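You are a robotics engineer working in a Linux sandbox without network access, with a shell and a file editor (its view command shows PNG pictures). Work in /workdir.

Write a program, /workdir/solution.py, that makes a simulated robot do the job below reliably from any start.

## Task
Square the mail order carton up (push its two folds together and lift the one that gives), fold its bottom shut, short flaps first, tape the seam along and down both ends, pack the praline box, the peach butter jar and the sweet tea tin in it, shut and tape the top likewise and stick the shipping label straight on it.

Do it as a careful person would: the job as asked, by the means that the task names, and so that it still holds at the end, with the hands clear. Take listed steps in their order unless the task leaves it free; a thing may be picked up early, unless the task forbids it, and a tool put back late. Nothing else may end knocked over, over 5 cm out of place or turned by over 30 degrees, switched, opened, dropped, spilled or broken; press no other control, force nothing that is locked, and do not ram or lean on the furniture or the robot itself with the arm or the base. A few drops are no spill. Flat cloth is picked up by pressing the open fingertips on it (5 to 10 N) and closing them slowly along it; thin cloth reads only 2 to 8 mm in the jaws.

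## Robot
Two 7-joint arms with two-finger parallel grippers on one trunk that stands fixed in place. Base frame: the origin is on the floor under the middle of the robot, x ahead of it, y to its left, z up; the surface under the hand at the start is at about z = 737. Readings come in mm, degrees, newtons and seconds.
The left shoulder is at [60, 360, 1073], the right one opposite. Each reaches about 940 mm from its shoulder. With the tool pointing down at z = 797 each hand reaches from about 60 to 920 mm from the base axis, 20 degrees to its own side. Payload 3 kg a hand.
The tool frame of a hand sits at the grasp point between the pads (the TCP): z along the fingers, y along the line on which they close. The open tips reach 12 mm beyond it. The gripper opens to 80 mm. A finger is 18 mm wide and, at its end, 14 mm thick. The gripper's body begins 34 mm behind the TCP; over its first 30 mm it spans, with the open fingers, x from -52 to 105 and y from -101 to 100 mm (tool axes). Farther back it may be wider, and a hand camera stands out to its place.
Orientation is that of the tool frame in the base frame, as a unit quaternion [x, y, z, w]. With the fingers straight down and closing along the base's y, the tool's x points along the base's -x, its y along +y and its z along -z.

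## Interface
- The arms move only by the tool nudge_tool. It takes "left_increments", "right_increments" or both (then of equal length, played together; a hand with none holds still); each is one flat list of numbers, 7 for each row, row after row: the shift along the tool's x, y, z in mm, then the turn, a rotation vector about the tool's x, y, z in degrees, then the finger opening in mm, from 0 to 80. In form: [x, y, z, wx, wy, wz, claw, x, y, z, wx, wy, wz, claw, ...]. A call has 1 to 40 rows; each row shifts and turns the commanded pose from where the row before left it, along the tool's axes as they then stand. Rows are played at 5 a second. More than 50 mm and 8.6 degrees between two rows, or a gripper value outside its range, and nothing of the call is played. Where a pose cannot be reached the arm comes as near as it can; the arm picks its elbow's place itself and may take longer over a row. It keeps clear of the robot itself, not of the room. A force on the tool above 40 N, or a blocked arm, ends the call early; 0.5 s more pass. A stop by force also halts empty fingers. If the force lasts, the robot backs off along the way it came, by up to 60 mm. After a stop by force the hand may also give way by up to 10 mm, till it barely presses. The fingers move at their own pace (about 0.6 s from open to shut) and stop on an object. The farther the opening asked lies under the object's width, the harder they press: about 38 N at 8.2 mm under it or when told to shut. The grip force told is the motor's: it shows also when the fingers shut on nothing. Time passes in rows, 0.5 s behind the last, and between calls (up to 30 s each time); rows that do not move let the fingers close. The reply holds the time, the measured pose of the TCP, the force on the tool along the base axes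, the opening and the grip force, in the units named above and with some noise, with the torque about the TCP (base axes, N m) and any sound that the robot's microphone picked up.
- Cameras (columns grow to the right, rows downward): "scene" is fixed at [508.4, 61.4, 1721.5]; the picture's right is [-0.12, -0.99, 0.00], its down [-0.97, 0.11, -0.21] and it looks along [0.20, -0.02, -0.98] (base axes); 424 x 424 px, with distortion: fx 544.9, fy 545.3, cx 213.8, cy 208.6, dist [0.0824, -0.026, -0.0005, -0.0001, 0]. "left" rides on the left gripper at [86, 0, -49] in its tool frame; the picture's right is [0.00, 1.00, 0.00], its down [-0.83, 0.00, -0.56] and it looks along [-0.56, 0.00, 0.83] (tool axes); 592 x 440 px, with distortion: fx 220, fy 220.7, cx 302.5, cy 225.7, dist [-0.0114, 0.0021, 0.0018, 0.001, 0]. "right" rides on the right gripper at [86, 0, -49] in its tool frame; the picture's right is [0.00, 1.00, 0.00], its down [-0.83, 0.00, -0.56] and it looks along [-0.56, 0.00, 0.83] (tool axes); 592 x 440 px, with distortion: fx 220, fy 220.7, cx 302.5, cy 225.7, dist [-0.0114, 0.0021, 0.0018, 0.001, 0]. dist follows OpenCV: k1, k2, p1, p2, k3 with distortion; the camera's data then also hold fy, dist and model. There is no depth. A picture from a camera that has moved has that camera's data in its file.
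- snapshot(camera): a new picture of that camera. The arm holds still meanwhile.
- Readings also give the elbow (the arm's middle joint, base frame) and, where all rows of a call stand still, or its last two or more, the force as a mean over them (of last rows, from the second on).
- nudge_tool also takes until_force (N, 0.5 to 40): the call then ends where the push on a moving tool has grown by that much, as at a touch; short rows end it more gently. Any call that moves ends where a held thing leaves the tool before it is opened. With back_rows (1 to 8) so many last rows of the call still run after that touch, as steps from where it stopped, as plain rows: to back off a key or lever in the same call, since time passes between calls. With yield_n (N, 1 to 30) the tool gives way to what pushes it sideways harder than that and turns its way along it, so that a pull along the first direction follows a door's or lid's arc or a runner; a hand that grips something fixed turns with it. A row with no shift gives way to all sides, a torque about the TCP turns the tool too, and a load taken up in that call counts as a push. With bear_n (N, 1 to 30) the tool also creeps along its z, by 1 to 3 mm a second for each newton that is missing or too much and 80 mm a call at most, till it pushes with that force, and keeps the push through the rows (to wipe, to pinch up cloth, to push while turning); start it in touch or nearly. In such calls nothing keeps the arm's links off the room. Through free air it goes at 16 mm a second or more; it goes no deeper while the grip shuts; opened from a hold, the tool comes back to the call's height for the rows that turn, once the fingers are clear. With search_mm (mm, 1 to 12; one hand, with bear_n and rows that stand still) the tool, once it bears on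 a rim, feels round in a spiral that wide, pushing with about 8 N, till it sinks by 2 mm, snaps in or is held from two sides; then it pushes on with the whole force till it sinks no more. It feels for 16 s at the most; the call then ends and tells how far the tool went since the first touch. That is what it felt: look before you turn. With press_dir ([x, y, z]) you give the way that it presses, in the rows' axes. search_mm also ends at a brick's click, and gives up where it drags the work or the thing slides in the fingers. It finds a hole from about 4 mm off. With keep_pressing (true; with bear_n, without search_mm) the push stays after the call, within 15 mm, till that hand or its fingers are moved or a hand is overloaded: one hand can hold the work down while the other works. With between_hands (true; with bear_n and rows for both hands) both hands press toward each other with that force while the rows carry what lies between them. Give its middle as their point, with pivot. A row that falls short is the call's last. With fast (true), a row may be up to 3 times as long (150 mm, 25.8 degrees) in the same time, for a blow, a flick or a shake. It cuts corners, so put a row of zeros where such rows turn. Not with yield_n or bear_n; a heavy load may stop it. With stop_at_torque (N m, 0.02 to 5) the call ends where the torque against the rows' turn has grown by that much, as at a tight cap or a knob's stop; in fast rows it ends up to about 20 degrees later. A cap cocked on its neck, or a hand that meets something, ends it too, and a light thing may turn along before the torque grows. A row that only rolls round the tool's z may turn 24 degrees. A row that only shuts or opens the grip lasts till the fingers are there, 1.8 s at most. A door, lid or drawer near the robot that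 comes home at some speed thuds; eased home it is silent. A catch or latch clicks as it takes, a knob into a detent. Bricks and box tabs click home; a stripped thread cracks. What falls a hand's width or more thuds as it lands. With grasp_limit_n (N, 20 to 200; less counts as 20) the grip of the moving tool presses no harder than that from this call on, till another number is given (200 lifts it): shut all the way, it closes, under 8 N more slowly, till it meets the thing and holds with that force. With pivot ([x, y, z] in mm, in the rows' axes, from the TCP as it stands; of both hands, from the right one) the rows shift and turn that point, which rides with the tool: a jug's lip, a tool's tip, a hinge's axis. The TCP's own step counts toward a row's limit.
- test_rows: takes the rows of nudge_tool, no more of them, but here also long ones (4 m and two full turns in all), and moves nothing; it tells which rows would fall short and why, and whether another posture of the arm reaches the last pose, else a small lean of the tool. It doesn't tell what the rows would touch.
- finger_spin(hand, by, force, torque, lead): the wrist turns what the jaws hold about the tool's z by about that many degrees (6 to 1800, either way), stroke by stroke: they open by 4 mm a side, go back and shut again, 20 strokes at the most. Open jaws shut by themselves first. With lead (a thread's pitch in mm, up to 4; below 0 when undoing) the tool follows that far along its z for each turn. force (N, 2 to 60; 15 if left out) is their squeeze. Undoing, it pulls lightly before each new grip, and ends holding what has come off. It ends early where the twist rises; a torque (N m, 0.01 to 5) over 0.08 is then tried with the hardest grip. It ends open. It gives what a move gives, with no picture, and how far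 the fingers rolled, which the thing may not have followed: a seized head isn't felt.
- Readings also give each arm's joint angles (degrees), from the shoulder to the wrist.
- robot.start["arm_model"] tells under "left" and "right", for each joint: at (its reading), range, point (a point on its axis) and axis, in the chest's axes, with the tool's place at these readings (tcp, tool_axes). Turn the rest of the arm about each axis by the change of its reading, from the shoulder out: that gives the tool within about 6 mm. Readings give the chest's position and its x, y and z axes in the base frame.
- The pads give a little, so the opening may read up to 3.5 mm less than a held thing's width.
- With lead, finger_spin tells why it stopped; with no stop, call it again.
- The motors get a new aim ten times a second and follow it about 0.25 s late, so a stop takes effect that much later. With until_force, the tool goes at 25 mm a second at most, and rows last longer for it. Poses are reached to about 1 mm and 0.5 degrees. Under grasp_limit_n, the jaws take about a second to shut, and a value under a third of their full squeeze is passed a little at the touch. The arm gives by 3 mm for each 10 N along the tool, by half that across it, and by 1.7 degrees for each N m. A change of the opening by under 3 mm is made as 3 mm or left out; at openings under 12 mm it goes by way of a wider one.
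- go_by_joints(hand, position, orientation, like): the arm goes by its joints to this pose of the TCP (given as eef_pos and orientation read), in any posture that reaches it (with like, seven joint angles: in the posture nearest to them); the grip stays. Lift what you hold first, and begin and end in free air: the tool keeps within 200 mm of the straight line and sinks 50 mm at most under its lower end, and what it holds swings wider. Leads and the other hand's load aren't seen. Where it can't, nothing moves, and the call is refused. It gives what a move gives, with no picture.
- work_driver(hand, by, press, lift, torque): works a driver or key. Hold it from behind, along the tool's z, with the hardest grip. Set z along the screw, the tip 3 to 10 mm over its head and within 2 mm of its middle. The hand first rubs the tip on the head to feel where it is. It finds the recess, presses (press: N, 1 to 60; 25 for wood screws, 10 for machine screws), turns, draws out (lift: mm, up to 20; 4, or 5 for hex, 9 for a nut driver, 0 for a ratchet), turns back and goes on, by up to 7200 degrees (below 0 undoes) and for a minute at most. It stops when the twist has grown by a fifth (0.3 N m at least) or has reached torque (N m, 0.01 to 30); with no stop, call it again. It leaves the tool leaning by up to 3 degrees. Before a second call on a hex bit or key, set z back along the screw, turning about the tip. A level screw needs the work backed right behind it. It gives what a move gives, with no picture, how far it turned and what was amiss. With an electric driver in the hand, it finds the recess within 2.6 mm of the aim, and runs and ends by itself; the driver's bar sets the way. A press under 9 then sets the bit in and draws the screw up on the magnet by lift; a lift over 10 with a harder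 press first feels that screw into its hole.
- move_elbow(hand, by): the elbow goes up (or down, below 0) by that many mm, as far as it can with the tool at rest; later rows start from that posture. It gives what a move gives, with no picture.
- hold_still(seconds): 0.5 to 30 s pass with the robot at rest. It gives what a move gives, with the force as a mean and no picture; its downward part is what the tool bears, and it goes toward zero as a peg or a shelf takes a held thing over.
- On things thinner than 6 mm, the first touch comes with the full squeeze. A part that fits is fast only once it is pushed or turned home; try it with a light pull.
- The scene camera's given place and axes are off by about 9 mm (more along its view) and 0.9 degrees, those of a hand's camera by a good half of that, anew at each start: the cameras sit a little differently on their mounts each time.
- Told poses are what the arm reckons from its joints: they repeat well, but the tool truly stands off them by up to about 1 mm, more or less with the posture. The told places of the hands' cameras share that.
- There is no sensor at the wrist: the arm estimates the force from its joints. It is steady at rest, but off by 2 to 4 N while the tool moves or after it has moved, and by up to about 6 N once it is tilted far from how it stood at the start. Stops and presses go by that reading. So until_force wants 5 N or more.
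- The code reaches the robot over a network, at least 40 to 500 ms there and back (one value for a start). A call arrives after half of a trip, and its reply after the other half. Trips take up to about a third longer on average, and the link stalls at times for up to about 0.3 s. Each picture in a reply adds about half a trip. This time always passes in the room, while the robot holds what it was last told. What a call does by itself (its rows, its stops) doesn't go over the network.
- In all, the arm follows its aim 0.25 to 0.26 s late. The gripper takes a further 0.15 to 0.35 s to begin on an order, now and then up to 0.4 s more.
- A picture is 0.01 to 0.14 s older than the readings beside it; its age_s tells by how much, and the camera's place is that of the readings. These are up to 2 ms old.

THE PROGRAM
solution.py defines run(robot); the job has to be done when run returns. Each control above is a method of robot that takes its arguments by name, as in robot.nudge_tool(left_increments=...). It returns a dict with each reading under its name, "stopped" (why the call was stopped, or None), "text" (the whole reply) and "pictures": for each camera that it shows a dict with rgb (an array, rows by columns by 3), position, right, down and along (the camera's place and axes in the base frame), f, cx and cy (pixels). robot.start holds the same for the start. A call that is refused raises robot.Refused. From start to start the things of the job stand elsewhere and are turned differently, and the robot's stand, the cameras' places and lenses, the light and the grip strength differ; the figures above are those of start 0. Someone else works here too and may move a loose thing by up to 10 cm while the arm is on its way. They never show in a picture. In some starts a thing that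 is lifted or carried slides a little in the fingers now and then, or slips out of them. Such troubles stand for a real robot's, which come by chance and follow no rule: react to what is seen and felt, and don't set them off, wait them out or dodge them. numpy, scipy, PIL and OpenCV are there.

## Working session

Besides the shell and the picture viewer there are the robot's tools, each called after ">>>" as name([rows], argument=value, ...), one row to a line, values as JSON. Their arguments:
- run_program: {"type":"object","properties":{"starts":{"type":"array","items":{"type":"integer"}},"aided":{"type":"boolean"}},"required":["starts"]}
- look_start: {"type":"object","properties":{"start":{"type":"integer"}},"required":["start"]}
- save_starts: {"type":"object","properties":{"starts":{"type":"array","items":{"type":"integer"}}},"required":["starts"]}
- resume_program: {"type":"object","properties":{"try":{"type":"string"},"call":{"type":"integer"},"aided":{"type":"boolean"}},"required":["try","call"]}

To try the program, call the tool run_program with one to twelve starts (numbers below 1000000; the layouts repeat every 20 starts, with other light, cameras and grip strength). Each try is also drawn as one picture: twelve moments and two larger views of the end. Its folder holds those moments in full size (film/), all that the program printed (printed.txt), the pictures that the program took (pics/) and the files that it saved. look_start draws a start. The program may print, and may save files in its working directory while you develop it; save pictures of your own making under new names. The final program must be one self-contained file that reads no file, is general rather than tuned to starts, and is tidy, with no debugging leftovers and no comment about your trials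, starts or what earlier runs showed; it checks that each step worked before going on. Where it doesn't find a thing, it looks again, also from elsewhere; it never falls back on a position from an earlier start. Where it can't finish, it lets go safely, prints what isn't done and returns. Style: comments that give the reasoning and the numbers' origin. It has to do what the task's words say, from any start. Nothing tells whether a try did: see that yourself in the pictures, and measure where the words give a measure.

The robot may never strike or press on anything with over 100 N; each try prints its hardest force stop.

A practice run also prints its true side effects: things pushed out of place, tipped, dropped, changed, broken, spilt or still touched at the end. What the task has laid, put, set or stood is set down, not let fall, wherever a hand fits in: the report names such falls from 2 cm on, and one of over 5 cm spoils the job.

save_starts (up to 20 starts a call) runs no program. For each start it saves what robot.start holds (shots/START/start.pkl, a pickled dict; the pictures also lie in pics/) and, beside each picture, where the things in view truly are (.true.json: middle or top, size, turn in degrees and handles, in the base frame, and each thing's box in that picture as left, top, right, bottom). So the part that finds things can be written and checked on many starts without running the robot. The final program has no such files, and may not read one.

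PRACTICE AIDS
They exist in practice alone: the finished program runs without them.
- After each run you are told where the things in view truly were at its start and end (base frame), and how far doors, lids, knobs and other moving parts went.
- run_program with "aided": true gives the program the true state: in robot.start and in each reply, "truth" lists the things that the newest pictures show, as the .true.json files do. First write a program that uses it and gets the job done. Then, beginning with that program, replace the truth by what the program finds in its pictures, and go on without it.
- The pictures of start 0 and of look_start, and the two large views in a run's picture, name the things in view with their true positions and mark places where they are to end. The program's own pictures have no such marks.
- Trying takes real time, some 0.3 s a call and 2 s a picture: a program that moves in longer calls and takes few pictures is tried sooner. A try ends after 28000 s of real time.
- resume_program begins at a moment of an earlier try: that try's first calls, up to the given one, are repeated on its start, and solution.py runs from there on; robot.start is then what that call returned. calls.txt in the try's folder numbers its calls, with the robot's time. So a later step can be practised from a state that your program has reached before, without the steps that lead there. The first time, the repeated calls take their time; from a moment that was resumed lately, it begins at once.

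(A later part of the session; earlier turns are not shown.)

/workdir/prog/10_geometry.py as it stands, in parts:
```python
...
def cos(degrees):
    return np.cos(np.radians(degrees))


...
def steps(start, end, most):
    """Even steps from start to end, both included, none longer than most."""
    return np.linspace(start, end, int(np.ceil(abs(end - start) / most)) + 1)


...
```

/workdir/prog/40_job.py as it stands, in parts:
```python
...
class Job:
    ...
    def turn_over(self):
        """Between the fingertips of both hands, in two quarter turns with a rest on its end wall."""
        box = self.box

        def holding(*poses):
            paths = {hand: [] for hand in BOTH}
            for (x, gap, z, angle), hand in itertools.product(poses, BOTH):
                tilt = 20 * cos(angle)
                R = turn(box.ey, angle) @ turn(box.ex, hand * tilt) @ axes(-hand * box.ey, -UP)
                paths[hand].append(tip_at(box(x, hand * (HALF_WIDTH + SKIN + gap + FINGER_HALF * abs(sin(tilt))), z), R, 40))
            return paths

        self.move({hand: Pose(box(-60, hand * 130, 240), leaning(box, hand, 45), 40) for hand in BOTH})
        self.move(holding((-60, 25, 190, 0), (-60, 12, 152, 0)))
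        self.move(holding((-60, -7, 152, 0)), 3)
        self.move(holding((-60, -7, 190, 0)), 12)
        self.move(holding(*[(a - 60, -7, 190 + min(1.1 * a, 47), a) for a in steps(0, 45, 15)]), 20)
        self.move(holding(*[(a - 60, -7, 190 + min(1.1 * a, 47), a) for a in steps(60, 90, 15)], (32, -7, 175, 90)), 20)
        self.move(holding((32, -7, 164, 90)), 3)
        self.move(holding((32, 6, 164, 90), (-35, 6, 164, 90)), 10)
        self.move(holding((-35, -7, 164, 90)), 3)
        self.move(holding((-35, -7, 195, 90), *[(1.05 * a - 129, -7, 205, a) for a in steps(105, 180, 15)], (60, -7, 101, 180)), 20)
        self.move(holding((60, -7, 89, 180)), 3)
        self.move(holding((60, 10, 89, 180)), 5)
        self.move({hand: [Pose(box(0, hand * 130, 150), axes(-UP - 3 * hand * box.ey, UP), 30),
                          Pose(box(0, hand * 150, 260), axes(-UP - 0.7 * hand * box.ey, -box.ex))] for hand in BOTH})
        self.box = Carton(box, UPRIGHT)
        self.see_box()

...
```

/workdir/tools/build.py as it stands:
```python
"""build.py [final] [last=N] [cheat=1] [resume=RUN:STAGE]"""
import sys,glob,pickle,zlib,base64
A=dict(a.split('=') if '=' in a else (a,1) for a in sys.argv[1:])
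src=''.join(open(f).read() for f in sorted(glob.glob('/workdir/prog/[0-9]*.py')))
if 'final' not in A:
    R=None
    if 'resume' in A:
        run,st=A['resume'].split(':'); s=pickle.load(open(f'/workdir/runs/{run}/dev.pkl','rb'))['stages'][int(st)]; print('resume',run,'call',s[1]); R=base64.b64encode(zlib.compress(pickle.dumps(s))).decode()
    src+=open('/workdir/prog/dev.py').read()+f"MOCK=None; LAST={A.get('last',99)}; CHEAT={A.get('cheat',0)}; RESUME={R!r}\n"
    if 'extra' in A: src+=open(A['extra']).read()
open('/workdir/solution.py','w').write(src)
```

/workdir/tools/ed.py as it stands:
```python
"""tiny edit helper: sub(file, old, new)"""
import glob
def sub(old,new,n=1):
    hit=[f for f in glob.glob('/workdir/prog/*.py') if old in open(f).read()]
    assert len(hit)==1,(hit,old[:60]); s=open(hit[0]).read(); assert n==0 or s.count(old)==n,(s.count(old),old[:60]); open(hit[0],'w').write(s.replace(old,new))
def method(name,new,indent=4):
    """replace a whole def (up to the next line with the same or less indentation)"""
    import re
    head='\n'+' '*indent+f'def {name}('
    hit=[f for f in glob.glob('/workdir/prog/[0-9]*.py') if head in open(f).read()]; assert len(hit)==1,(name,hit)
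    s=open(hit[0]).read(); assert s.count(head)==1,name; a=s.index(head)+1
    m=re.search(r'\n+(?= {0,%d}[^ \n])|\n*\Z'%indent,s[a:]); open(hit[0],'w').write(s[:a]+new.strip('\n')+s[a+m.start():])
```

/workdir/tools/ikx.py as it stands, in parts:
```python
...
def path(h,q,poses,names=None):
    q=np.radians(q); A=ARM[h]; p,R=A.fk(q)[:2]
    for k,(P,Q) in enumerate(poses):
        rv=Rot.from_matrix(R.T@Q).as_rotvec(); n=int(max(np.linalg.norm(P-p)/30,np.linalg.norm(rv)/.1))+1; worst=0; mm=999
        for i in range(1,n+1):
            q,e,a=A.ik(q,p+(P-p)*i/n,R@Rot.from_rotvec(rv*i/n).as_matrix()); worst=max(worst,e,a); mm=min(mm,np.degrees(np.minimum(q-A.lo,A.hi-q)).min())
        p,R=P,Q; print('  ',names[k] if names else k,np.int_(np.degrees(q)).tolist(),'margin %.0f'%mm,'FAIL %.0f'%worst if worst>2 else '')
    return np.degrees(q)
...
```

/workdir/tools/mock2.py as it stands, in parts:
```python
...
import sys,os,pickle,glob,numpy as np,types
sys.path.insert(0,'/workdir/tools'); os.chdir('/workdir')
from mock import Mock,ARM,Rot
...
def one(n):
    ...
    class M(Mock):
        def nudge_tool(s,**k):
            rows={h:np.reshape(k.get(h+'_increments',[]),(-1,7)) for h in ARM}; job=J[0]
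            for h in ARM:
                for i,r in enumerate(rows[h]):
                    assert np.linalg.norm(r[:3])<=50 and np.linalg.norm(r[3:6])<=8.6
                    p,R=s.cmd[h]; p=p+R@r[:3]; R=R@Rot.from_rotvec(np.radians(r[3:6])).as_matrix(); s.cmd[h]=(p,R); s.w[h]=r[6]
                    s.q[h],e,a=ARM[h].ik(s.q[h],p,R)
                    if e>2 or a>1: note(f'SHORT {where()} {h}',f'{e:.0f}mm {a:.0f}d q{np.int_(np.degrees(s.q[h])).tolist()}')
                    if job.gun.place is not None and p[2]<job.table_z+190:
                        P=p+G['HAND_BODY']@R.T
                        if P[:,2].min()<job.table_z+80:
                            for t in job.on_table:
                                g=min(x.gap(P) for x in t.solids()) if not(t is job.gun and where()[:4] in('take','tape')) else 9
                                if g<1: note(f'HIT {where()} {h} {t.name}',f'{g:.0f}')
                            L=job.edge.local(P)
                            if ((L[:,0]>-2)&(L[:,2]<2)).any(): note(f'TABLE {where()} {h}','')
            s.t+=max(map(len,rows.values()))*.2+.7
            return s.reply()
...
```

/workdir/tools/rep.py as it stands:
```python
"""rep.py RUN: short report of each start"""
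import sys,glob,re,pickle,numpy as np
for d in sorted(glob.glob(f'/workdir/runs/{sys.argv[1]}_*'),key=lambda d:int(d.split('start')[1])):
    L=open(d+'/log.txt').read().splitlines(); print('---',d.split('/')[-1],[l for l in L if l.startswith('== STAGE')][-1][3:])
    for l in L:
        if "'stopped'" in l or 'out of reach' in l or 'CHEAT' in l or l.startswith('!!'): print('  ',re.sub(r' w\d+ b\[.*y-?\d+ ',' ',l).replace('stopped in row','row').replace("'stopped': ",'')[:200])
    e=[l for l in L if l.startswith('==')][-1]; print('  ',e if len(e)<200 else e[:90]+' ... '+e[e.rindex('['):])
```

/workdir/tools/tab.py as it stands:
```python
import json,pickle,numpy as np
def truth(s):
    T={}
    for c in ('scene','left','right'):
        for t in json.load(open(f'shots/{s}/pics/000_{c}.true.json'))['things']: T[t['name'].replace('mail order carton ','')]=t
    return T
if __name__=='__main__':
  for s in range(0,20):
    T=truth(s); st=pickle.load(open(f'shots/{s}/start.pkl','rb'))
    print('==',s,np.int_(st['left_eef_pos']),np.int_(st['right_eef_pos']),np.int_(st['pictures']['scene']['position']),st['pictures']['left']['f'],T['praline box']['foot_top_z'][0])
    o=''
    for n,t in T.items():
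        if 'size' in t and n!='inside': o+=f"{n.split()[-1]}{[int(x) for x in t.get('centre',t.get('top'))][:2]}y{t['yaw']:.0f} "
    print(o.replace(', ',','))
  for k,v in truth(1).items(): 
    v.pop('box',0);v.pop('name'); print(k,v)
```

>>> run_program(starts=[3,5,44,46], aided=true)

```text
start 3: the program ran to its end; ended at 436 s after 202 calls; force stops 1, the hardest at 56 N; side effects: mo carton back bottom is still touched; mo carton front bottom is still touched; picture: runs/055_start3/film.png
truly, at the start (base frame, mm): mail order carton middle [730.0, 55.0, 732.0], turned -87.0 degrees; praline box middle [730.0, 305.0, 750.0], turned 59.0 degrees; mail order carton inside top [686.0, 52.0, 804.0], turned -87.0 degrees; peach butter jar middle [663.0, -269.0, 763.0], turned -77.0 degrees; sweet tea tin middle [623.0, 329.0, 764.0], turned -46.0 degrees; shipping label middle [829.0, 266.0, 805.0], turned -87.0 degrees; mail order carton back bottom flap middle [652.0, -90.0, 741.0], turned to 0.0 degrees (shut 90.0, open 0.0); mail order carton back wall middle [738.0, -85.0, 741.0], turned to 178.0 degrees (shut 90.0, open 0.0); red tape gun middle [805.0, -328.0, 759.0], turned 13.0 degrees; mail order carton back top flap middle [824.0, -80.0, 741.0], turned to 0.0 degrees (shut 90.0, open 0.0); mail order carton left bottom flap middle [646.0, 80.0, 738.0], turned to 0.0 degrees (shut 90.0, open 0.0); mail order carton front bottom flap middle [644.0, 50.0, 732.0], turned to 0.0 degrees (shut 90.0, open 0.0); mail order carton left wall middle [729.0, 85.0, 738.0], turned to 2.0 degrees (shut 90.0, open 0.0); label feeder middle [860.0, 267.0, 768.0], turned -87.0 degrees; mail order carton front top flap middle [816.0,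 60.0, 732.0], turned to 0.0 degrees (shut 90.0, open 0.0)
truly, at the end (base frame, mm): mail order carton middle [675.0, -50.0, 852.0], turned 4.0 degrees; mail order carton inside top [670.0, 22.0, 896.0], turned 4.0 degrees; shipping label middle [829.0, 266.0, 805.0], turned -87.0 degrees; mail order carton back bottom flap middle [667.0, 58.0, 902.0], turned to 90.3 degrees (shut 90.0, open 0.0); mail order carton front bottom flap middle [673.0, -14.0, 902.0], turned to 90.3 degrees (shut 90.0, open 0.0); mail order carton back wall middle [664.0, 94.0, 852.0], turned to 90.0 degrees (shut 90.0, open 0.0); mail order carton right bottom flap middle [736.0, 27.0, 898.0], turned to 89.9 degrees (shut 90.0, open 0.0); mail order carton left bottom flap middle [604.0, 17.0, 898.0], turned to 89.9 degrees (shut 90.0, open 0.0); mail order carton right wall middle [771.0, 30.0, 852.0], turned to 90.0 degrees (shut 90.0, open 0.0); mail order carton back top flap middle [664.0, 93.0, 765.0], turned to 1.2 degrees (shut 90.0, open 0.0); mail order carton front top flap middle [675.0, -49.0, 765.0], turned to 0.7 degrees (shut 90.0, open 0.0); mail order carton left wall middle [568.0, 14.0, 852.0], turned to 90.0 degrees (shut 90.0, open 0.0); label feeder middle [860.0, 267.0, 768.0], turned -87.0 degrees; red tape gun middle [806.0, -326.0, 759.0], turned 13.0 degrees; carton leaflet middle [1092.0, 5.0, 863.0], turned -87.0 degrees
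truly, parts that move: mail order carton back bottom flap turns from 90 (shut) to 0 (open) degrees: 0 at the start, -1.5 to 90.3 on the way, 90.3 at the end; mail order carton back wall turns from 90 (shut) to 0 (open) degrees: 178 at the start, 45 to 178 on the way, 90 at the end; mail order carton back top flap turns from 90 (shut) to 0 (open) degrees: 0 at the start, 0 to 1.6 on the way, 1.2 at the end; mail order carton left bottom flap turns from 90 (shut) to 0 (open) degrees: 0 at the start, 0 to 101.2 on the way, 89.9 at the end; mail order carton front bottom flap turns from 90 (shut) to 0 (open) degrees: 0 at the start, -2.2 to 90.3 on the way, 90.3 at the end; mail order carton left wall turns from 90 (shut) to 0 (open) degrees: 2 at the start, 2 to 135 on the way, 90 at the end; mail order carton front top flap turns from 90 (shut) to 0 (open) degrees: 0 at the start, 0 to 1.9 on the way, 0.7 at the end; mail order carton left top flap turns from 90 (shut) to 0 (open) degrees: 0 at the start, 0 to 0.3 on the way, 0.3 at the end

start 5: the program ran to its end; ended at 470 s after 221 calls; force stops 1, the hardest at 60 N; side effects: mo carton back bottom is still touched; mo carton front bottom is still touched; picture: runs/055_start5/film.png
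truly, at the start (base frame, mm): mail order carton middle [658.0, 35.0, 737.0], turned -88.0 degrees; praline box middle [711.0, 241.0, 755.0], turned -26.0 degrees; mail order carton inside top [614.0, 33.0, 808.0], turned -88.0 degrees; peach butter jar middle [675.0, -259.0, 768.0], turned -88.0 degrees; sweet tea tin middle [605.0, 257.0, 768.0], turned 162.0 degrees; shipping label middle [815.0, 241.0, 810.0], turned -84.0 degrees; mail order carton back bottom flap middle [578.0, -108.0, 745.0], turned to 0.0 degrees (shut 90.0, open 0.0); mail order carton back wall middle [664.0, -105.0, 745.0], turned to 178.0 degrees (shut 90.0, open 0.0); mail order carton front bottom flap middle [572.0, 32.0, 737.0], turned to 0.0 degrees (shut 90.0, open 0.0); mail order carton left bottom flap middle [574.0, 62.0, 743.0], turned to 0.0 degrees (shut 90.0, open 0.0); mail order carton back top flap middle [750.0, -101.0, 745.0], turned to 0.0 degrees (shut 90.0, open 0.0); mail order carton left wall middle [657.0, 65.0, 743.0], turned to 2.0 degrees (shut 90.0, open 0.0); red tape gun middle [730.0, -347.0, 764.0], turned 14.0 degrees; mail order carton front top flap middle [744.0, 39.0, 737.0], turned to 0.0 degrees (shut 90.0, open 0.0); label feeder middle [846.0, 245.0, 772.0], turned -84.0 degrees; mail order carton left top flap middle [739.0, 69.0, 743.0], turned to 0.0 degrees (shut 90.0, open 0.0)
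truly, at the end (base frame, mm): mail order carton middle [634.0, -65.0, 856.0], turned -2.0 degrees; mail order carton inside top [636.0, 7.0, 901.0], turned -2.0 degrees; sweet tea tin middle [610.0, 283.0, 768.0], turned 163.0 degrees; shipping label middle [815.0, 241.0, 810.0], turned -84.0 degrees; mail order carton back bottom flap middle [637.0, 43.0, 907.0], turned to 90.3 degrees (shut 90.0, open 0.0); mail order carton front bottom flap middle [635.0, -29.0, 907.0], turned to 90.3 degrees (shut 90.0, open 0.0); mail order carton back wall middle [638.0, 79.0, 856.0], turned to 90.2 degrees (shut 90.0, open 0.0); mail order carton right bottom flap middle [702.0, 5.0, 903.0], turned to 90.0 degrees (shut 90.0, open 0.0); mail order carton left bottom flap middle [570.0, 9.0, 903.0], turned to 90.0 degrees (shut 90.0, open 0.0); mail order carton right wall middle [738.0, 4.0, 856.0], turned to 89.8 degrees (shut 90.0, open 0.0); mail order carton back top flap middle [638.0, 78.0, 770.0], turned to 1.2 degrees (shut 90.0, open 0.0); mail order carton left wall middle [534.0, 10.0, 856.0], turned to 89.8 degrees (shut 90.0, open 0.0); mail order carton front top flap middle [634.0, -64.0, 770.0], turned to 0.7 degrees (shut 90.0, open 0.0); mail order carton left top flap middle [534.0, 10.0, 774.0], turned to 0.3 degrees (shut 90.0, open 0.0); label feeder middle [846.0, 245.0, 772.0], turned -84.0 degrees; red tape gun middle [731.0, -347.0, 764.0], turned 14.0 degrees
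truly, parts that move: mail order carton back bottom flap turns from 90 (shut) to 0 (open) degrees: 0 at the start, -1.5 to 90.3 on the way, 90.3 at the end; mail order carton back wall turns from 90 (shut) to 0 (open) degrees: 178 at the start, 45 to 178 on the way, 90.2 at the end; mail order carton front bottom flap turns from 90 (shut) to 0 (open) degrees: 0 at the start, -1.3 to 90.3 on the way, 90.3 at the end; mail order carton left bottom flap turns from 90 (shut) to 0 (open) degrees: 0 at the start, 0 to 100.8 on the way, 90 at the end; mail order carton back top flap turns from 90 (shut) to 0 (open) degrees: 0 at the start, -0.3 to 1.6 on the way, 1.2 at the end; mail order carton left wall turns from 90 (shut) to 0 (open) degrees: 2 at the start, 2 to 135 on the way, 89.8 at the end; mail order carton front top flap turns from 90 (shut) to 0 (open) degrees: 0 at the start, -0.2 to 9 on the way, 0.7 at the end; mail order carton left top flap turns from 90 (shut) to 0 (open) degrees: 0 at the start, 0 to 0.3 on the way, 0.3 at the end

start 44: the program ran to its end; ended at 490 s after 231 calls; force stops 1, the hardest at 48 N; side effects: mo carton back bottom is still touched; mo carton front bottom is still touched; picture: runs/055_start44/film.png
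truly, at the start (base frame, mm): mail order carton middle [676.0, 11.0, 751.0], turned -72.0 degrees; praline box middle [616.0, 284.0, 769.0], turned 143.0 degrees; mail order carton inside top [634.0, -3.0, 822.0], turned -72.0 degrees; peach butter jar middle [633.0, -285.0, 782.0], turned -60.0 degrees; sweet tea tin middle [613.0, 180.0, 782.0], turned -162.0 degrees; shipping label middle [749.0, 266.0, 824.0], turned -74.0 degrees; mail order carton back bottom flap middle [637.0, -149.0, 759.0], turned to 0.0 degrees (shut 90.0, open 0.0); mail order carton back wall middle [719.0, -123.0, 759.0], turned to 178.0 degrees (shut 90.0, open 0.0); label feeder middle [779.0, 274.0, 786.0], turned -74.0 degrees; mail order carton front bottom flap middle [594.0, -16.0, 751.0], turned to 0.0 degrees (shut 90.0, open 0.0); mail order carton left bottom flap middle [589.0, 14.0, 757.0], turned to 0.0 degrees (shut 90.0, open 0.0); red tape gun middle [744.0, -413.0, 778.0], turned 9.0 degrees; mail order carton left wall middle [667.0, 39.0, 757.0], turned to 2.0 degrees (shut 90.0, open 0.0); mail order carton back top flap middle [801.0, -96.0, 759.0], turned to 0.0 degrees (shut 90.0, open 0.0); mail order carton left top flap middle [745.0, 64.0, 757.0], turned to 0.0 degrees (shut 90.0, open 0.0)
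truly, at the end (base frame, mm): mail order carton middle [638.0, -93.0, 870.0], turned 5.0 degrees; praline box middle [613.0, 277.0, 769.0], turned 173.0 degrees; mail order carton inside top [632.0, -21.0, 915.0], turned 5.0 degrees; shipping label middle [749.0, 266.0, 824.0], turned -74.0 degrees; mail order carton front bottom flap middle [635.0, -57.0, 921.0], turned to 90.3 degrees (shut 90.0, open 0.0); mail order carton back bottom flap middle [629.0, 15.0, 921.0], turned to 90.3 degrees (shut 90.0, open 0.0); mail order carton back wall middle [626.0, 51.0, 870.0], turned to 90.2 degrees (shut 90.0, open 0.0); mail order carton right bottom flap middle [698.0, -15.0, 917.0], turned to 89.9 degrees (shut 90.0, open 0.0); mail order carton left bottom flap middle [566.0, -27.0, 917.0], turned to 89.9 degrees (shut 90.0, open 0.0); mail order carton right wall middle [734.0, -12.0, 870.0], turned to 89.8 degrees (shut 90.0, open 0.0); mail order carton front top flap middle [638.0, -92.0, 784.0], turned to 1.4 degrees (shut 90.0, open 0.0); mail order carton back top flap middle [626.0, 50.0, 784.0], turned to 0.5 degrees (shut 90.0, open 0.0); mail order carton left wall middle [531.0, -30.0, 870.0], turned to 89.8 degrees (shut 90.0, open 0.0); mail order carton left top flap middle [531.0, -30.0, 788.0], turned to 0.2 degrees (shut 90.0, open 0.0); label feeder middle [779.0, 274.0, 786.0], turned -74.0 degrees; carton leaflet middle [985.0, -39.0, 882.0], turned -68.0 degrees
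truly, parts that move: mail order carton back bottom flap turns from 90 (shut) to 0 (open) degrees: 0 at the start, -1.7 to 90.3 on the way, 90.3 at the end; mail order carton back wall turns from 90 (shut) to 0 (open) degrees: 178 at the start, 45 to 178 on the way, 90.2 at the end; mail order carton front bottom flap turns from 90 (shut) to 0 (open) degrees: 0 at the start, -1.4 to 90.3 on the way, 90.3 at the end; mail order carton left bottom flap turns from 90 (shut) to 0 (open) degrees: 0 at the start, 0 to 100.2 on the way, 89.9 at the end; mail order carton left wall turns from 90 (shut) to 0 (open) degrees: 2 at the start, 2 to 135 on the way, 89.8 at the end; mail order carton back top flap turns from 90 (shut) to 0 (open) degrees: 0 at the start, -0.6 to 1.9 on the way, 0.5 at the end; mail order carton left top flap turns from 90 (shut) to 0 (open) degrees: 0 at the start, 0 to 0.2 on the way, 0.2 at the end; mail order carton front top flap turns from 90 (shut) to 0 (open) degrees: 0 at the start, -0.6 to 1.9 on the way, 1.4 at the end

start 46: the program ran to its end; ended at 467 s after 217 calls; force stops 1, the hardest at 56 N; side effects: mo carton back bottom is still touched; mo carton front bottom is still touched; picture: runs/055_start46/film.png
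truly, at the start (base frame, mm): mail order carton middle [690.0, -88.0, 734.0], turned -108.0 degrees; praline box middle [727.0, 209.0, 752.0], turned -144.0 degrees; mail order carton inside top [647.0, -74.0, 805.0], turned -108.0 degrees; peach butter jar middle [555.0, -423.0, 765.0], turned -94.0 degrees; sweet tea tin middle [622.0, 118.0, 765.0], turned -64.0 degrees; shipping label middle [834.0, 131.0, 807.0], turned -92.0 degrees; mail order carton back bottom flap middle [564.0, -194.0, 742.0], turned to 0.0 degrees (shut 90.0, open 0.0); mail order carton back wall middle [646.0, -221.0, 742.0], turned to 178.0 degrees (shut 90.0, open 0.0); mail order carton front bottom flap middle [608.0, -61.0, 734.0], turned to 0.0 degrees (shut 90.0, open 0.0); mail order carton left bottom flap middle [621.0, -34.0, 740.0], turned to 0.0 degrees (shut 90.0, open 0.0); mail order carton back top flap middle [728.0, -248.0, 742.0], turned to 0.0 degrees (shut 90.0, open 0.0); label feeder middle [865.0, 130.0, 769.0], turned -92.0 degrees; mail order carton left wall middle [699.0, -59.0, 740.0], turned to 2.0 degrees (shut 90.0, open 0.0); mail order carton front top flap middle [772.0, -115.0, 734.0], turned to 0.0 degrees (shut 90.0, open 0.0); mail order carton left top flap middle [777.0, -85.0, 740.0], turned to 0.0 degrees (shut 90.0, open 0.0)
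truly, at the end (base frame, mm): mail order carton middle [630.0, -131.0, 853.0], turned -4.0 degrees; mail order carton inside top [635.0, -60.0, 898.0], turned -4.0 degrees; peach butter jar middle [551.0, -465.0, 765.0], turned -94.0 degrees; sweet tea tin middle [614.0, 223.0, 765.0], turned -64.0 degrees; shipping label middle [834.0, 131.0, 807.0], turned -92.0 degrees; mail order carton back bottom flap middle [638.0, -24.0, 904.0], turned to 90.3 degrees (shut 90.0, open 0.0); mail order carton front bottom flap middle [632.0, -96.0, 904.0], turned to 90.3 degrees (shut 90.0, open 0.0); mail order carton back wall middle [640.0, 12.0, 853.0], turned to 90.1 degrees (shut 90.0, open 0.0); mail order carton right bottom flap middle [701.0, -64.0, 900.0], turned to 89.9 degrees (shut 90.0, open 0.0); mail order carton left bottom flap middle [569.0, -55.0, 900.0], turned to 89.9 degrees (shut 90.0, open 0.0); mail order carton right wall middle [737.0, -67.0, 853.0], turned to 89.9 degrees (shut 90.0, open 0.0); mail order carton back top flap middle [640.0, 11.0, 767.0], turned to 1.4 degrees (shut 90.0, open 0.0); mail order carton front top flap middle [630.0, -131.0, 767.0], turned to 0.6 degrees (shut 90.0, open 0.0); mail order carton left wall middle [533.0, -52.0, 853.0], turned to 89.9 degrees (shut 90.0, open 0.0); mail order carton left top flap middle [534.0, -52.0, 771.0], turned to 0.3 degrees (shut 90.0, open 0.0); label feeder middle [865.0, 130.0, 769.0], turned -92.0 degrees
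truly, parts that move: mail order carton back bottom flap turns from 90 (shut) to 0 (open) degrees: 0 at the start, -2.9 to 90.3 on the way, 90.3 at the end; mail order carton back wall turns from 90 (shut) to 0 (open) degrees: 178 at the start, 45 to 178 on the way, 90.1 at the end; mail order carton front bottom flap turns from 90 (shut) to 0 (open) degrees: 0 at the start, -0.5 to 90.3 on the way, 90.3 at the end; mail order carton left bottom flap turns from 90 (shut) to 0 (open) degrees: 0 at the start, 0 to 101.2 on the way, 89.9 at the end; mail order carton back top flap turns from 90 (shut) to 0 (open) degrees: 0 at the start, 0 to 2.6 on the way, 1.4 at the end; mail order carton left wall turns from 90 (shut) to 0 (open) degrees: 2 at the start, 2 to 135 on the way, 89.9 at the end; mail order carton front top flap turns from 90 (shut) to 0 (open) degrees: 0 at the start, 0 to 1.8 on the way, 0.6 at the end; mail order carton left top flap turns from 90 (shut) to 0 (open) degrees: 0 at the start, 0 to 0.4 on the way, 0.3 at the end
```

```bash
cd /workdir; python tools/rep.py 055; grep turn_over runs/055_start3/log.txt | cut -c1-170;  grep turn_over runs/055_start46/log.txt | cut -c1-170; grep -h "squeeze\|roll\|set" runs/03[0-9]_start1/printed.txt | head -12 | cut -c1-220
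```

```text
--- 055_start3 STAGE 7 turn_over call 194
   #200 turn_over:1403 nu t435 l[0,-1,29]F[-5,5,6]w34 r[1,-1,31]F[-7,-5,11]w38 {'row 10 (left hand): the force on the tool passed its limit at 56 N (the readings are from after the'}
   == FAILED Trouble('stopped in row 10 (left hand): the force on the tool passed its limit a ... ['turn_over:1403', 'move:242']
--- 055_start5 STAGE 7 turn_over call 213
   #219 turn_over:1403 nu t470 l[0,-1,30]F[-5,0,8]w34 r[0,0,32]F[-6,-3,13]w38 {'row 10 (left hand): the force on the tool passed its limit at 60 N (the readings are from after the'}
   == FAILED Trouble('stopped in row 10 (left hand): the force on the tool passed its limit a ... ['turn_over:1403', 'move:242']
--- 055_start44 STAGE 7 turn_over call 223
   !! 39 take:950 peach butter jar moved [3.0, -81.0, 1.0] tilt 4
   !! 40 take:951 peach butter jar moved [1.0, -13.0, -1.0] tilt 0
   #229 turn_over:1403 nu t489 l[0,1,31]F[-7,4,14]w38 r[0,0,31]F[-3,-5,14]w38 {'row 10 (right hand): the force on the tool passed its limit at 48 N (the readings are from after th'}
   == FAILED Trouble('stopped in row 10 (right hand): the force on the tool passed its limit  ... ['turn_over:1403', 'move:242']
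--- 055_start46 STAGE 7 turn_over call 209
   #215 turn_over:1403 nu t467 l[0,1,31]F[-6,5,14]w38 r[0,1,31]F[-5,-5,9]w38 {'row 10 (left hand): the force on the tool passed its limit at 56 N (the readings are from after the'}
   == FAILED Trouble('stopped in row 10 (left hand): the force on the tool passed its limit a ... ['turn_over:1403', 'move:242']
== STAGE 7 turn_over call 194
#195 turn_over:1398 nu t425 l[0,-2,1]F[-1,1,0]w40 r[1,0,0]F[-3,0,-1]w40 w90 b[90 90 90 90] t[0 ? 1 1] in[669,23,896] y4 
#196 turn_over:1399 nu t427 l[0,0,0]F[-2,3,0]w40 r[1,1,0]F[-2,-1,0]w40 w90 b[90 90 90 90] t[0 ? 1 1] in[669,23,896] y4 
#197 turn_over:1400 nu t429 l[2,7,0]F[-2,17,0]w40 r[3,-8,0]F[1,-16,1]w40 w90 b[90 90 90 90] t[0 ? 1 1] in[669,23,896] y4 
#198 turn_over:1401 nu t431 l[1,-2,0]F[-2,2,0]w40 r[1,1,0]F[-1,0,0]w40 w90 b[90 90 90 90] t[0 ? 1 1] in[669,23,896] y4 
#199 turn_over:1402 nu t433 l[1,0,0]F[-3,4,0]w40 r[1,1,0]F[-1,-1,0]w40 w90 b[90 90 90 90] t[0 ? 1 1] in[669,23,896] y4 
#200 turn_over:1403 nu t435 l[0,-1,29]F[-5,5,6]w34 r[1,-1,31]F[-7,-5,11]w38 w90 b[90 90 90 90] t[? -0 1 1] in[670,22,896] y4 {'stopped': 'stopped in row 10 (left hand): t
== FAILED Trouble('stopped in row 10 (left hand): the force on the tool passed its limit at 56 N (the readings are from after the stop); the commanded pose is now the mea
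== STAGE 7 turn_over call 209
#210 turn_over:1398 nu t457 l[0,1,-1]F[0,3,2]w40 r[1,0,1]F[-1,-1,-2]w40 w90 b[90 90 90 90] t[0 ? 1 2] in[633,-62,898] y-4 
#211 turn_over:1399 nu t458 l[-1,0,0]F[-2,0,3]w40 r[0,1,0]F[-1,-1,-5]w40 w90 b[90 90 90 90] t[0 ? 1 2] in[633,-62,898] y-4 
#212 turn_over:1400 nu t461 l[3,8,-2]F[-2,16,2]w40 r[2,-7,-1]F[-3,-15,-5]w40 w90 b[90 90 90 90] t[0 ? 1 1] in[633,-60,898] y-4 
#213 turn_over:1401 nu t462 l[-1,0,-1]F[0,1,3]w40 r[0,1,0]F[-4,-1,-5]w40 w90 b[90 90 90 90] t[0 ? 1 1] in[633,-60,898] y-4 
#214 turn_over:1402 nu t464 l[0,0,-1]F[-2,2,0]w40 r[1,1,0]F[-2,0,-7]w40 w90 b[90 90 90 90] t[0 ? 1 1] in[633,-60,898] y-4 
#215 turn_over:1403 nu t467 l[0,1,31]F[-6,5,14]w38 r[0,1,31]F[-5,-5,9]w38 w90 b[90 90 90 90] t[? 0 1 1] in[635,-60,898] y-4 {'stopped': 'stopped in row 10 (left hand): th
== FAILED Trouble('stopped in row 10 (left hand): the force on the tool passed its limit at 56 N (the readings are from after the stop); the commanded pose is now the mea
```

```bash
cd /workdir && grep -l "def FL" runs/*/solution.py; for r in $(grep -l "def FL" runs/*/solution.py | head -3); do echo $r; head -c 1500 $(dirname $r)/printed.txt; ls $(dirname $r); done; grep -n "def FL" -A8 exp/e2[5-7].py
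```

```text
runs/031_start1/solution.py
runs/032_start1/solution.py
runs/033_start1/solution.py
runs/034_start1/solution.py
runs/035_start1/solution.py
runs/031_start1/solution.py
Traceback (most recent call last):
  File "solution.py", line 100, in run
    b.move(**both(FL,(-5,160,12,180),(-5,130,25,180),(-5,75,25,180)),turn=5,step=15,tag='lower')
    ~~~~~~^^^^^^^^^^^^^^^^^^^^^^^^^^^^^^^^^^^^^^^^^^^^^^^^^^^^^^^^^^^^^^^^^^^^^^^^^^^^^^^^^^^^^^
  File "solution.py", line 62, in move
    if s.last['stopped'] and 'until_force' not in k: raise RuntimeError(s.last['stopped'])
                                                     ^^^^^^^^^^^^^^^^^^^^^^^^^^^^^^^^^^^^^
RuntimeError: stopped in row 10 (left hand): the force on the tool passed its limit at 40 N (the readings are from after the stop); the commanded pose is now the measured one
calls.txt
film
film.png
hist.pkl
log.txt
pics
printed.txt
solution.py
runs/032_start1/solution.py
Traceback (most recent call last):
  File "solution.py", line 120, in run
    for a0,a1 in((-8,50),(50,95),(95,115)): b.move(right=[SS(s,a) for a in np.linspace(a0,a1,7)[1:]],tag=f's{a1}')
                                            ~~~~~~^^^^^^^^^^^^^^^^^^^^^^^^^^^^^^^^^^^^^^^^^^^^^^^^^^^^^^^^^^^^^^^^
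  File "solution.py", line 61, in move
    if any('out of reach' in x for x in s.last): raise RuntimeError('reach '+tag)
                                                 ^^^^^^^^^^^^^^^^^^^^^^^^^^^^^^^^
RuntimeError: reach s50
calls.txt
film
film.png
hist.pkl
log.txt
pics
printed.txt
solution.py
runs/033_start1/solution.py
calls.txt
film
film.png
log.txt
printed.txt
solution.py
exp/e25.py:9:    def FL(s,y,z,lean,t=0,x=0):
exp/e25.py-10-        R=rot(ex,s*lean)@rot(ey,t)@frame(-s*ey,x=-UP); e=np.array([-8.7*cos(t),0,12])
exp/e25.py-11-        return (B(x,s*(73.4+y),z+8.7*cos(t)**2)-R@e,R,80) if t in(0,180) else (B(x,s*(73.4+y),z)-12*R[:,2],R,80)
exp/e25.py-12-    def both(f,*L): return dict(left=[f(1,*a) for a in L],right=[f(-1,*a) for a in L])
exp/e25.py-13-    b.move(**both(FL,(30,220,45),(12,111,45)))
exp/e25.py-14-    b.move(**both(FL,(-5,111,45)),step=3,tag='squeeze')
exp/e25.py-15-    b.move(**both(FL,(-5,130,45),(-5,150,30),(-5,170,15),(-5,190,0)),turn=5,step=10,tag='lift')
exp/e25.py-16-    b.move(**both(FL,(-5,190,0,90)),tag='roll'); b.snap('scene')
exp/e25.py-17-    b.move(**both(FL,(-5,190,0,180,20)),tag='roll'); c=B(20,0,0)
--
exp/e26.py:5:    def FL(s,y,z,lean,t=0,x=0):
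exp/e26.py-6-        R=rot(ex,s*lean)@rot(ey,t)@frame(-s*ey,x=-UP); e=np.array([-8.7*cos(t),0,12])
exp/e26.py-7-        return (B(x,s*(73.4+y),z+8.7*cos(t)**2)-R@e,R,80) if t in(0,180) else (B(x,s*(73.4+y),z)-12*R[:,2],R,80)
exp/e26.py-8-    def both(f,*L): return dict(left=[f(1,*a) for a in L],right=[f(-1,*a) for a in L])
exp/e26.py-9-    b.g['right']=80; b.cmd={h:FL(s,-5,111,45)[:2] for h,s in zip(HANDS,(1,-1))}
exp/e26.py-10-    b.move(**both(FL,(-5,140,45)),step=6,tag='lift'); b.wait(1)
exp/e26.py-11-    for z,l in((140,37),(140,30),(170,30),(170,20),(170,10),(170,0),(190,0)): b.move(**both(FL,(-5,z,l)),turn=2,step=6,tag=f'z{z} l{l}')
exp/e26.py-12-    b.move(**both(FL,(-5,190,0,90)),tag='roll'); b.snap('scene')
exp/e26.py-13-    b.move(**both(FL,(-5,190,0,180,20)),tag='roll'); c=B(20,0,0)
--
exp/e27.py:5:    def FL(s,y,z,lean,t=0,x=0):
exp/e27.py-6-        R=rot(ex,s*lean)@rot(ey,t)@frame(-s*ey,x=-UP); e=np.array([-8.7*cos(t),0,12])
exp/e27.py-7-        return (B(x,s*(73.4+y),z+8.7*cos(t)**2)-R@e,R,80) if t in(0,180) else (B(x,s*(73.4+y),z)-12*R[:,2],R,80)
exp/e27.py-8-    def both(f,*L): return dict(left=[f(1,*a) for a in L],right=[f(-1,*a) for a in L])
exp/e27.py-9-    b.g['right']=80; b.cmd={h:FL(s,-5,111,45)[:2] for h,s in zip(HANDS,(1,-1))}
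exp/e27.py-10-    def note(tag):
exp/e27.py-11-        if tag: log(b.n,tag,np.int_(b.F('left')),np.int_(b.F('right')),b.T()['carton']['centre'],b.T()['carton']['tilt'],b.last.get('heard') or '')
exp/e27.py-12-    b.note=note
exp/e27.py-13-    b.move(**both(FL,(-5,111,45,0,20)),step=6,tag='x+20')
```

```bash
cd /workdir && for r in 031 032 033 034 035; do echo $r; head -14 runs/${r}_start1/log.txt | cut -c1-200; done
```

```text
031
#1  t357.6 l: e[-0.0,0.2,0.4] F[0,0,0] w80.0 r: e[0.2,-0.6,0.3] F[0,-1,-5] w22.1 wall 90/90 b[90 90 90 90] t[-0 ? ? 1] ton [668,-140,864] y-1 t90 
#2  t359.7 l: e[-0.2,-0.0,0.4] F[0,0,0] w80.0 r: e[0.2,-1.6,2.4] F[-1,-2,1] w22.1 wall 90/90 b[90 90 90 90] t[-0 ? ? 1] ton [668,-140,864] y-1 t90 
#3 grip t361.8 l: e[-0.2,0.1,0.4] F[0,0,0] w80.0 r: e[0.2,-0.9,0.8] F[-1,-1,0] w79.7 wall 90/90 b[90 90 90 90] t[-0 ? ? 1] ton [668,-140,864] y-1 t90 
#4  t365.9 l: e[-0.1,-0.0,0.3] F[0,2,1] w80.0 r: e[1.0,-0.1,-0.1] F[2,-3,0] w79.7 wall 90/90 b[90 90 90 90] t[-0 ? ? 1] ton [668,-140,864] y-1 t90 
#5  t369.2 l: e[-0.6,1.0,-0.4] F[-2,0,2] w80.0 r: e[-0.2,-0.1,0.6] F[-1,-3,-1] w79.7 wall 90/90 b[90 90 90 90] t[-0 ? ? 1] ton [668,-140,864] y-1 t90 
#6 squeeze t371.1 l: e[0.9,5.3,-0.0] F[-1,11,0] w80.0 r: e[2.0,-5.1,1.3] F[-2,-12,0] w79.7 wall 90/90 b[90 90 90 90] t[-0 ? ? 1] ton [668,-140,864] y-1 t90 
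#7 lift t374.2 l: e[1.4,4.9,-0.4] F[-4,9,0] w80.0 r: e[1.1,-5.4,0.3] F[-1,-12,-4] w79.7 wall 90/90 b[90 90 90 90] t[-0 ? ? 0] ton [669,-140,885] y-2 t90 
#8 roll t377.4 l: e[1.4,4.8,0.5] F[-4,10,2] w80.0 r: e[0.8,-5.7,0.1] F[0,-14,-6] w79.7 wall 90/90 b[90 90 90 90] t[-0 ? ? 0] ton [626,-139,930] y-4 t90 
#10 roll t380.8 l: e[0.6,4.9,-0.4] F[-5,9,-1] w80.0 r: e[0.5,-5.8,-0.3] F[-1,-11,-3] w79.7 wall 90/90 b[90 ? 90 90] t[-0 ? 1 0] ton [685,-140,976] y179 t91 
#11 lower t383.7 l: e[2.0,6.1,10.7] F[-4,2,2] w80.0 r: e[3.0,-4.8,11.6] F[0,-2,-1] w79.7 wall 90/90 b[90 ? 90 90] t[0 ? 1 1] ton [687,-140,795] y179 t90 {'stopped': 'row 10 (left hand): the force on t
032
#1 lift t372.3 l: e[0.7,5.1,-0.2] F[-2,11,0] w80.0 r: e[2.4,-5.3,0.5] F[-1,-12,-2] w79.7 wall 90/90 b[90 90 90 90] t[-0 ? ? 1] ton [668,-140,864] y-1 t90 
#2 wait t373.9 l: e[1.2,5.1,-0.1] F[-2,10,0] w80.0 r: e[2.4,-5.3,0.5] F[-1,-12,-2] w79.7 wall 90/90 b[90 90 90 90] t[-0 ? ? 1] ton [668,-140,864] y-1 t90 
#3 z140 l37 t375.4 l: e[1.0,5.1,0.1] F[-1,9,2] w80.0 r: e[2.6,-5.3,0.7] F[0,-11,1] w79.7 wall 90/90 b[90 90 90 90] t[-0 ? ? 0] ton [668,-140,864] y-1 t90 
#4 z140 l30 t376.9 l: e[0.5,5.0,0.4] F[-2,9,1] w80.0 r: e[2.0,-5.4,0.0] F[-1,-12,0] w79.7 wall 90/90 b[90 90 90 90] t[-0 ? ? 0] ton [668,-140,864] y-1 t90 
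#5 z170 l30 t378.6 l: e[0.8,4.1,-0.4] F[-3,9,1] w80.0 r: e[1.7,-4.6,-0.1] F[-1,-11,-2] w79.7 wall 90/90 b[90 90 90 90] t[-0 ? ? 0] ton [666,-141,869] y-2 t90 
#6 z170 l20 t380.6 l: e[0.5,2.3,1.0] F[-3,5,2] w80.0 r: e[1.4,-2.4,0.8] F[-1,-8,1] w79.7 wall 90/90 b[90 90 90 90] t[-0 ? ? 1] ton [664,-140,864] y-1 t90 
#7 z170 l10 t382.3 l: e[0.6,3.7,1.2] F[-5,7,4] w80.0 r: e[1.9,-3.8,1.2] F[-1,-10,1] w79.4 wall 90/90 b[90 90 90 90] t[-0 ? ? 1] ton [663,-140,864] y-2 t90 
#8 z170 l0 t384.0 l: e[1.0,5.2,1.1] F[-6,12,6] w80.0 r: e[1.9,-5.3,1.5] F[-1,-13,4] w79.7 wall 90/90 b[90 90 90 90] t[-0 ? ? 1] ton [663,-140,864] y-2 t90 
#9 z190 l0 t385.5 l: e[1.0,4.8,-0.5] F[-5,12,1] w80.0 r: e[2.3,-5.7,-0.3] F[-2,-12,-4] w79.7 wall 90/90 b[90 90 90 90] t[-0 ? ? 1] ton [664,-141,882] y-2 t90 
#10 roll t388.6 l: e[0.9,5.4,0.6] F[-6,10,1] w80.0 r: e[2.0,-5.2,-0.4] F[1,-12,-4] w79.7 wall 90/90 b[90 90 90 90] t[-0 ? ? 1] ton [623,-139,937] y-4 t90 
#12 roll t392.1 l: e[1.1,5.5,-0.1] F[-2,9,1] w80.0 r: e[1.4,-5.2,-0.6] F[-4,-12,-3] w80.0 wall 90/90 b[90 ? 90 90] t[-0 ? 1 1] ton [694,-140,980] y179 t90 
#13 z160 l0 t393.8 l: e[0.9,5.4,-0.4] F[-3,10,3] w80.0 r: e[1.1,-5.2,-0.2] F[-3,-12,-3] w80.0 wall 90/90 b[90 ? 90 90] t[-0 ? 1 1] ton [693,-140,951] y179 t91 
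#14 z160 l12 t395.9 l: e[1.2,5.0,-0.8] F[-1,10,-1] w80.0 r: e[1.1,-5.3,0.0] F[-3,-11,-3] w80.0 wall 90/90 b[90 ? 90 90] t[-0 ? 1 1] ton [693,-140,951] y179 t91 
#15 z160 l25 t398.8 l: e[-0.7,1.2,0.5] F[-2,2,2] w80.0 r: e[0.0,-0.6,1.2] F[0,-5,-1] w79.7 wall 90/90 b[90 ? 90 90] t[-0 ? 4 4] ton [733,-142,795] y179 t90 {'heard': 'thud'}
033
1 x+20 [-1, 11, 0] [-2, -10, -1] [668.0, -140.0, 864.0] 90 
3 l45 [-1, 8, 0] [0, -12, 0] [668.0, -140.0, 864.0] 90 
4 up12 [-1, 6, 0] [-1, -9, -3] [668.0, -140.0, 864.0] 90 
7 l30 [-4, 7, 1] [0, -10, 0] [668.0, -140.0, 864.0] 90 
8 up12 [-2, 7, 0] [0, -8, -2] [668.0, -140.0, 864.0] 90 
11 l22 [-3, 7, 1] [0, -10, 0] [669.0, -140.0, 864.0] 90 
12 up12 [-4, 8, -1] [0, -9, -2] [669.0, -140.0, 864.0] 90 
15 l17 [-2, 9, 1] [-2, -10, 0] [670.0, -140.0, 864.0] 90 
16 up12 [-4, 9, 0] [0, -10, -3] [669.0, -141.0, 875.0] 90 
19 l12 [-3, 9, 3] [0, -13, 0] [669.0, -141.0, 864.0] 90 
20 up12 [-3, 8, 0] [0, -11, -3] [669.0, -141.0, 876.0] 90 
23 l60 [0, 9, 0] [0, -11, 0] [668.0, -141.0, 864.0] 90 
24 up12 [0, 9, 0] [-1, -11, -2] [668.0, -141.0, 864.0] 90 
27 l70 [0, 11, 0] [0, -13, -1] [668.0, -141.0, 864.0] 90 
034
#3 squeeze [-5,13,1] [0,-16,-2] w50.2/49.9 t[-0 ? ? 0] ton [670,-140,864] y-1 t90  
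#4 roll [-4,8,1] [0,-12,0] w49.9/49.6 t[-0 ? ? 0] ton [673,-140,856] y-10 t90  
#5 set [-6,8,4] [1,-11,3] w49.9/49.9 t[-0 ? ? 0] ton [674,-140,846] y76 t90  
#8 squeeze [-7,8,3] [-1,-12,-2] w49.6/49.6 t[-0 ? 1 0] ton [674,-140,846] y89 t90  
#9 roll [-4,10,2] [0,-13,0] w50.2/50.2 t[-0 ? 1 0] ton [575,-138,801] y179 t90  
#10 set [-5,11,7] [1,-12,4] w49.9/50.2 t[-0 ? 1 0] ton [573,-138,795] y179 t90  
#11 let [-3,1,0] [0,-1,-2] w49.9/49.6 t[-0 ? 1 0] ton [573,-138,795] y179 t90  
#14 spread [-3,2,5] [1,-4,6] w30.1/29.8 t[-0 ? -111 -111] ton [573,-139,795] y179 t90  
#15 wait [-3,2,5] [1,-4,6] w30.1/29.8 t[-0 ? -111 -112] ton [573,-139,795] y179 t90  
#16 off [-1,0,0] [-1,-2,0] w30.1/29.8 t[-0 ? -63 -64] ton [573,-139,795] y179 t90  
#18 hold [-6,3,13] [-1,-3,-1] w80.0/0.0 t[-0 ? -63 -64] ton [572,-136,795] y179 t90  
#20 s-68 [2,-4,12] [-1,0,6] w79.4/0.0 t[-54 ? -63 -64] ton [592,-131,795] y-174 t90  
#21 wait [2,-4,11] [0,0,5] w79.4/0.0 t[-54 ? -63 -64] ton [592,-131,795] y-174 t90  
#22 off [-3,1,12] [0,-1,-2] w80.0/0.0 t[-28 ? -63 -64] ton [586,-132,796] y-176 t90  
035
#10 let [-4,0,1] [-2,-3,-1] w49.9/49.6 t[-0 ? ? 0] ton [669,-139,795] y179 t90  
#14 spread [-3,2,5] [-1,-3,6] w30.7/29.8 t[-0 0 -116 -116] ton [669,-139,795] y179 t90  
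#15 wait [-2,2,5] [-1,-3,6] w30.4/29.8 t[-0 0 -116 -117] ton [669,-139,795] y179 t90  
#16 off [-1,0,0] [-2,-2,-1] w30.1/29.8 t[-0 0 -66 -66] ton [669,-139,795] y179 t90  
#18 hold [-1,3,28] [-1,-2,0] w80.0/0.0 t[4 -0 -66 -66] ton [670,-139,799] y179 t90  
#19 s-40 [-1,2,30] [6,0,1] w80.0/0.0 t[-3 -37 -66 -66] ton [666,-138,795] y178 t90  
#20 s-80 [0,2,30] [-2,-2,4] w80.0/0.0 t[-3 -77 -66 -66] ton [666,-138,795] y178 t90  
#21 s-105 [0,2,30] [-2,0,6] w80.0/0.0 t[-3 -96 -66 -66] ton [666,-138,795] y178 t90  
#22 wait [0,2,30] [-2,0,5] w80.0/0.0 t[-3 -97 -66 -66] ton [666,-138,795] y178 t90  
#23 off [-1,3,30] [-1,-2,-1] w79.7/0.0 t[5 -55 ? -66] ton [669,-138,800] y178 t90  
#30 grip [-2,0,2] [0,-1,-1] w49.0/69.8 t[1 -54 -66 -66] ton [666,-137,795] y178 t90 box [729,164,763] y-62 t0  
#31 over [0,1,-2] [-1,-1,0] w49.0/69.8 t[1 -54 -66 -66] ton [666,-137,795] y178 t90 box [689,-68,955] y177 t25  
#33 in [0,1,-1] [-1,-1,1] w49.0/69.8 t[1 ? -66 -66] ton [666,-137,795] y178 t90 box [691,-67,814] y177 t25  
#34 down [-2,-1,5] [0,-1,0] w49.0/69.8 t[1 ? -76 -73] ton [666,-137,795] y178 t90 box [691,-68,789] y178 t26  
```

```bash
cd /workdir && export OMP_NUM_THREADS=1 && cat > tmp/p.py <<'EOF'
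import sys; sys.path.insert(0,'/workdir/tools')
from ed import *
sub("tilt = 20 * cos(angle)","tilt = 13 * cos(angle)")
sub("89, 180","91, 180",2)
sub("101, 180","103, 180")
EOF
python tmp/p.py && python tools/build.py && python tools/mock2.py | grep -o "^L[0-9]*\|HIT[^;]*\|TABLE[^;]*\|SHORT turn[^;]*" | tr '\n' ' '; python tools/build.py resume=055_start3:7
```

```text
L0 HIT turn_over:1409 left shipping label -1 L1 HIT turn_over:1409 left shipping label 1 L2 L3 L4 HIT turn_over:1409 left shipping label 1 L5 L6 L7 L8 L9 HIT turn_over:1408 left shipping label -0 HIT turn_over:1409 left shipping label -0 L10 L11 L12 HIT turn_over:1408 left shipping label -2 HIT turn_over:1409 left shipping label -2 L13 L14 L15 HIT turn_over:1408 left shipping label 1 HIT turn_over:1409 left shipping label 1 L16 L17 HIT turn_over:1408 left shipping label 0 HIT turn_over:1409 left shipping label -0 L18 HIT turn_over:1408 left shipping label -2 HIT turn_over:1409 left shipping label -2 L19 HIT turn_over:1408 left shipping label 1 HIT turn_over:1409 left shipping label 1 resume 055_start3 call 194
```

```bash
cd /workdir && export OMP_NUM_THREADS=1 && cat > tmp/p.py <<'EOF'
import sys; sys.path.insert(0,'/workdir/tools')
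from ed import *
sub("(-35, 6, 164, 90)","(-35, 6, 146, 90)")
sub("(-35, -7, 164, 90)","(-35, -7, 146, 90)")
sub("(-35, -7, 195, 90), *[(1.05 * a - 129, -7, 205, a) for a in steps(105, 180, 15)], (60, -7, 103, 180)","(-35, -7, 178, 90), *[(0.8 * a - 107, -7, 190, a) for a in steps(105, 180, 15)], (37, -7, 103, 180)")
sub("(60, -7, 91, 180)","(37, -7, 91, 180)")
sub("(60, 10, 91, 180)","(37, 10, 91, 180)")
EOF
python tmp/p.py && python tools/build.py && sed -i 's/if g<1: note/if g<3: note/' tools/mock2.py && python tools/mock2.py | grep -o "^L[0-9]*\|HIT[^;]*\|TABLE[^;]*\|SHORT turn[^;]*" | tr '\n' ' '; python tools/build.py resume=055_start5:7
```

```text
L0 HIT turn_over:1409 left shipping label 2 L1 HIT set_aside:1034 left shipping label 3 HIT set_aside:1035 left shipping label 3 HIT turn_over:1409 left shipping label 1 L2 L3 HIT take:951 left shipping label 3 HIT take:952 left shipping label 3 L4 L5 HIT set_aside:1034 left sweet tea tin 3 HIT set_aside:1035 left sweet tea tin 3 L6 L7 L8 L9 HIT turn_over:1408 left shipping label 3 HIT turn_over:1409 left shipping label 2 L10 L11 L12 L13 L14 L15 L16 L17 HIT turn_over:1408 left shipping label 3 HIT turn_over:1409 left shipping label -0 L18 L19 HIT turn_over:1409 left shipping label 3 resume 055_start5 call 213
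```

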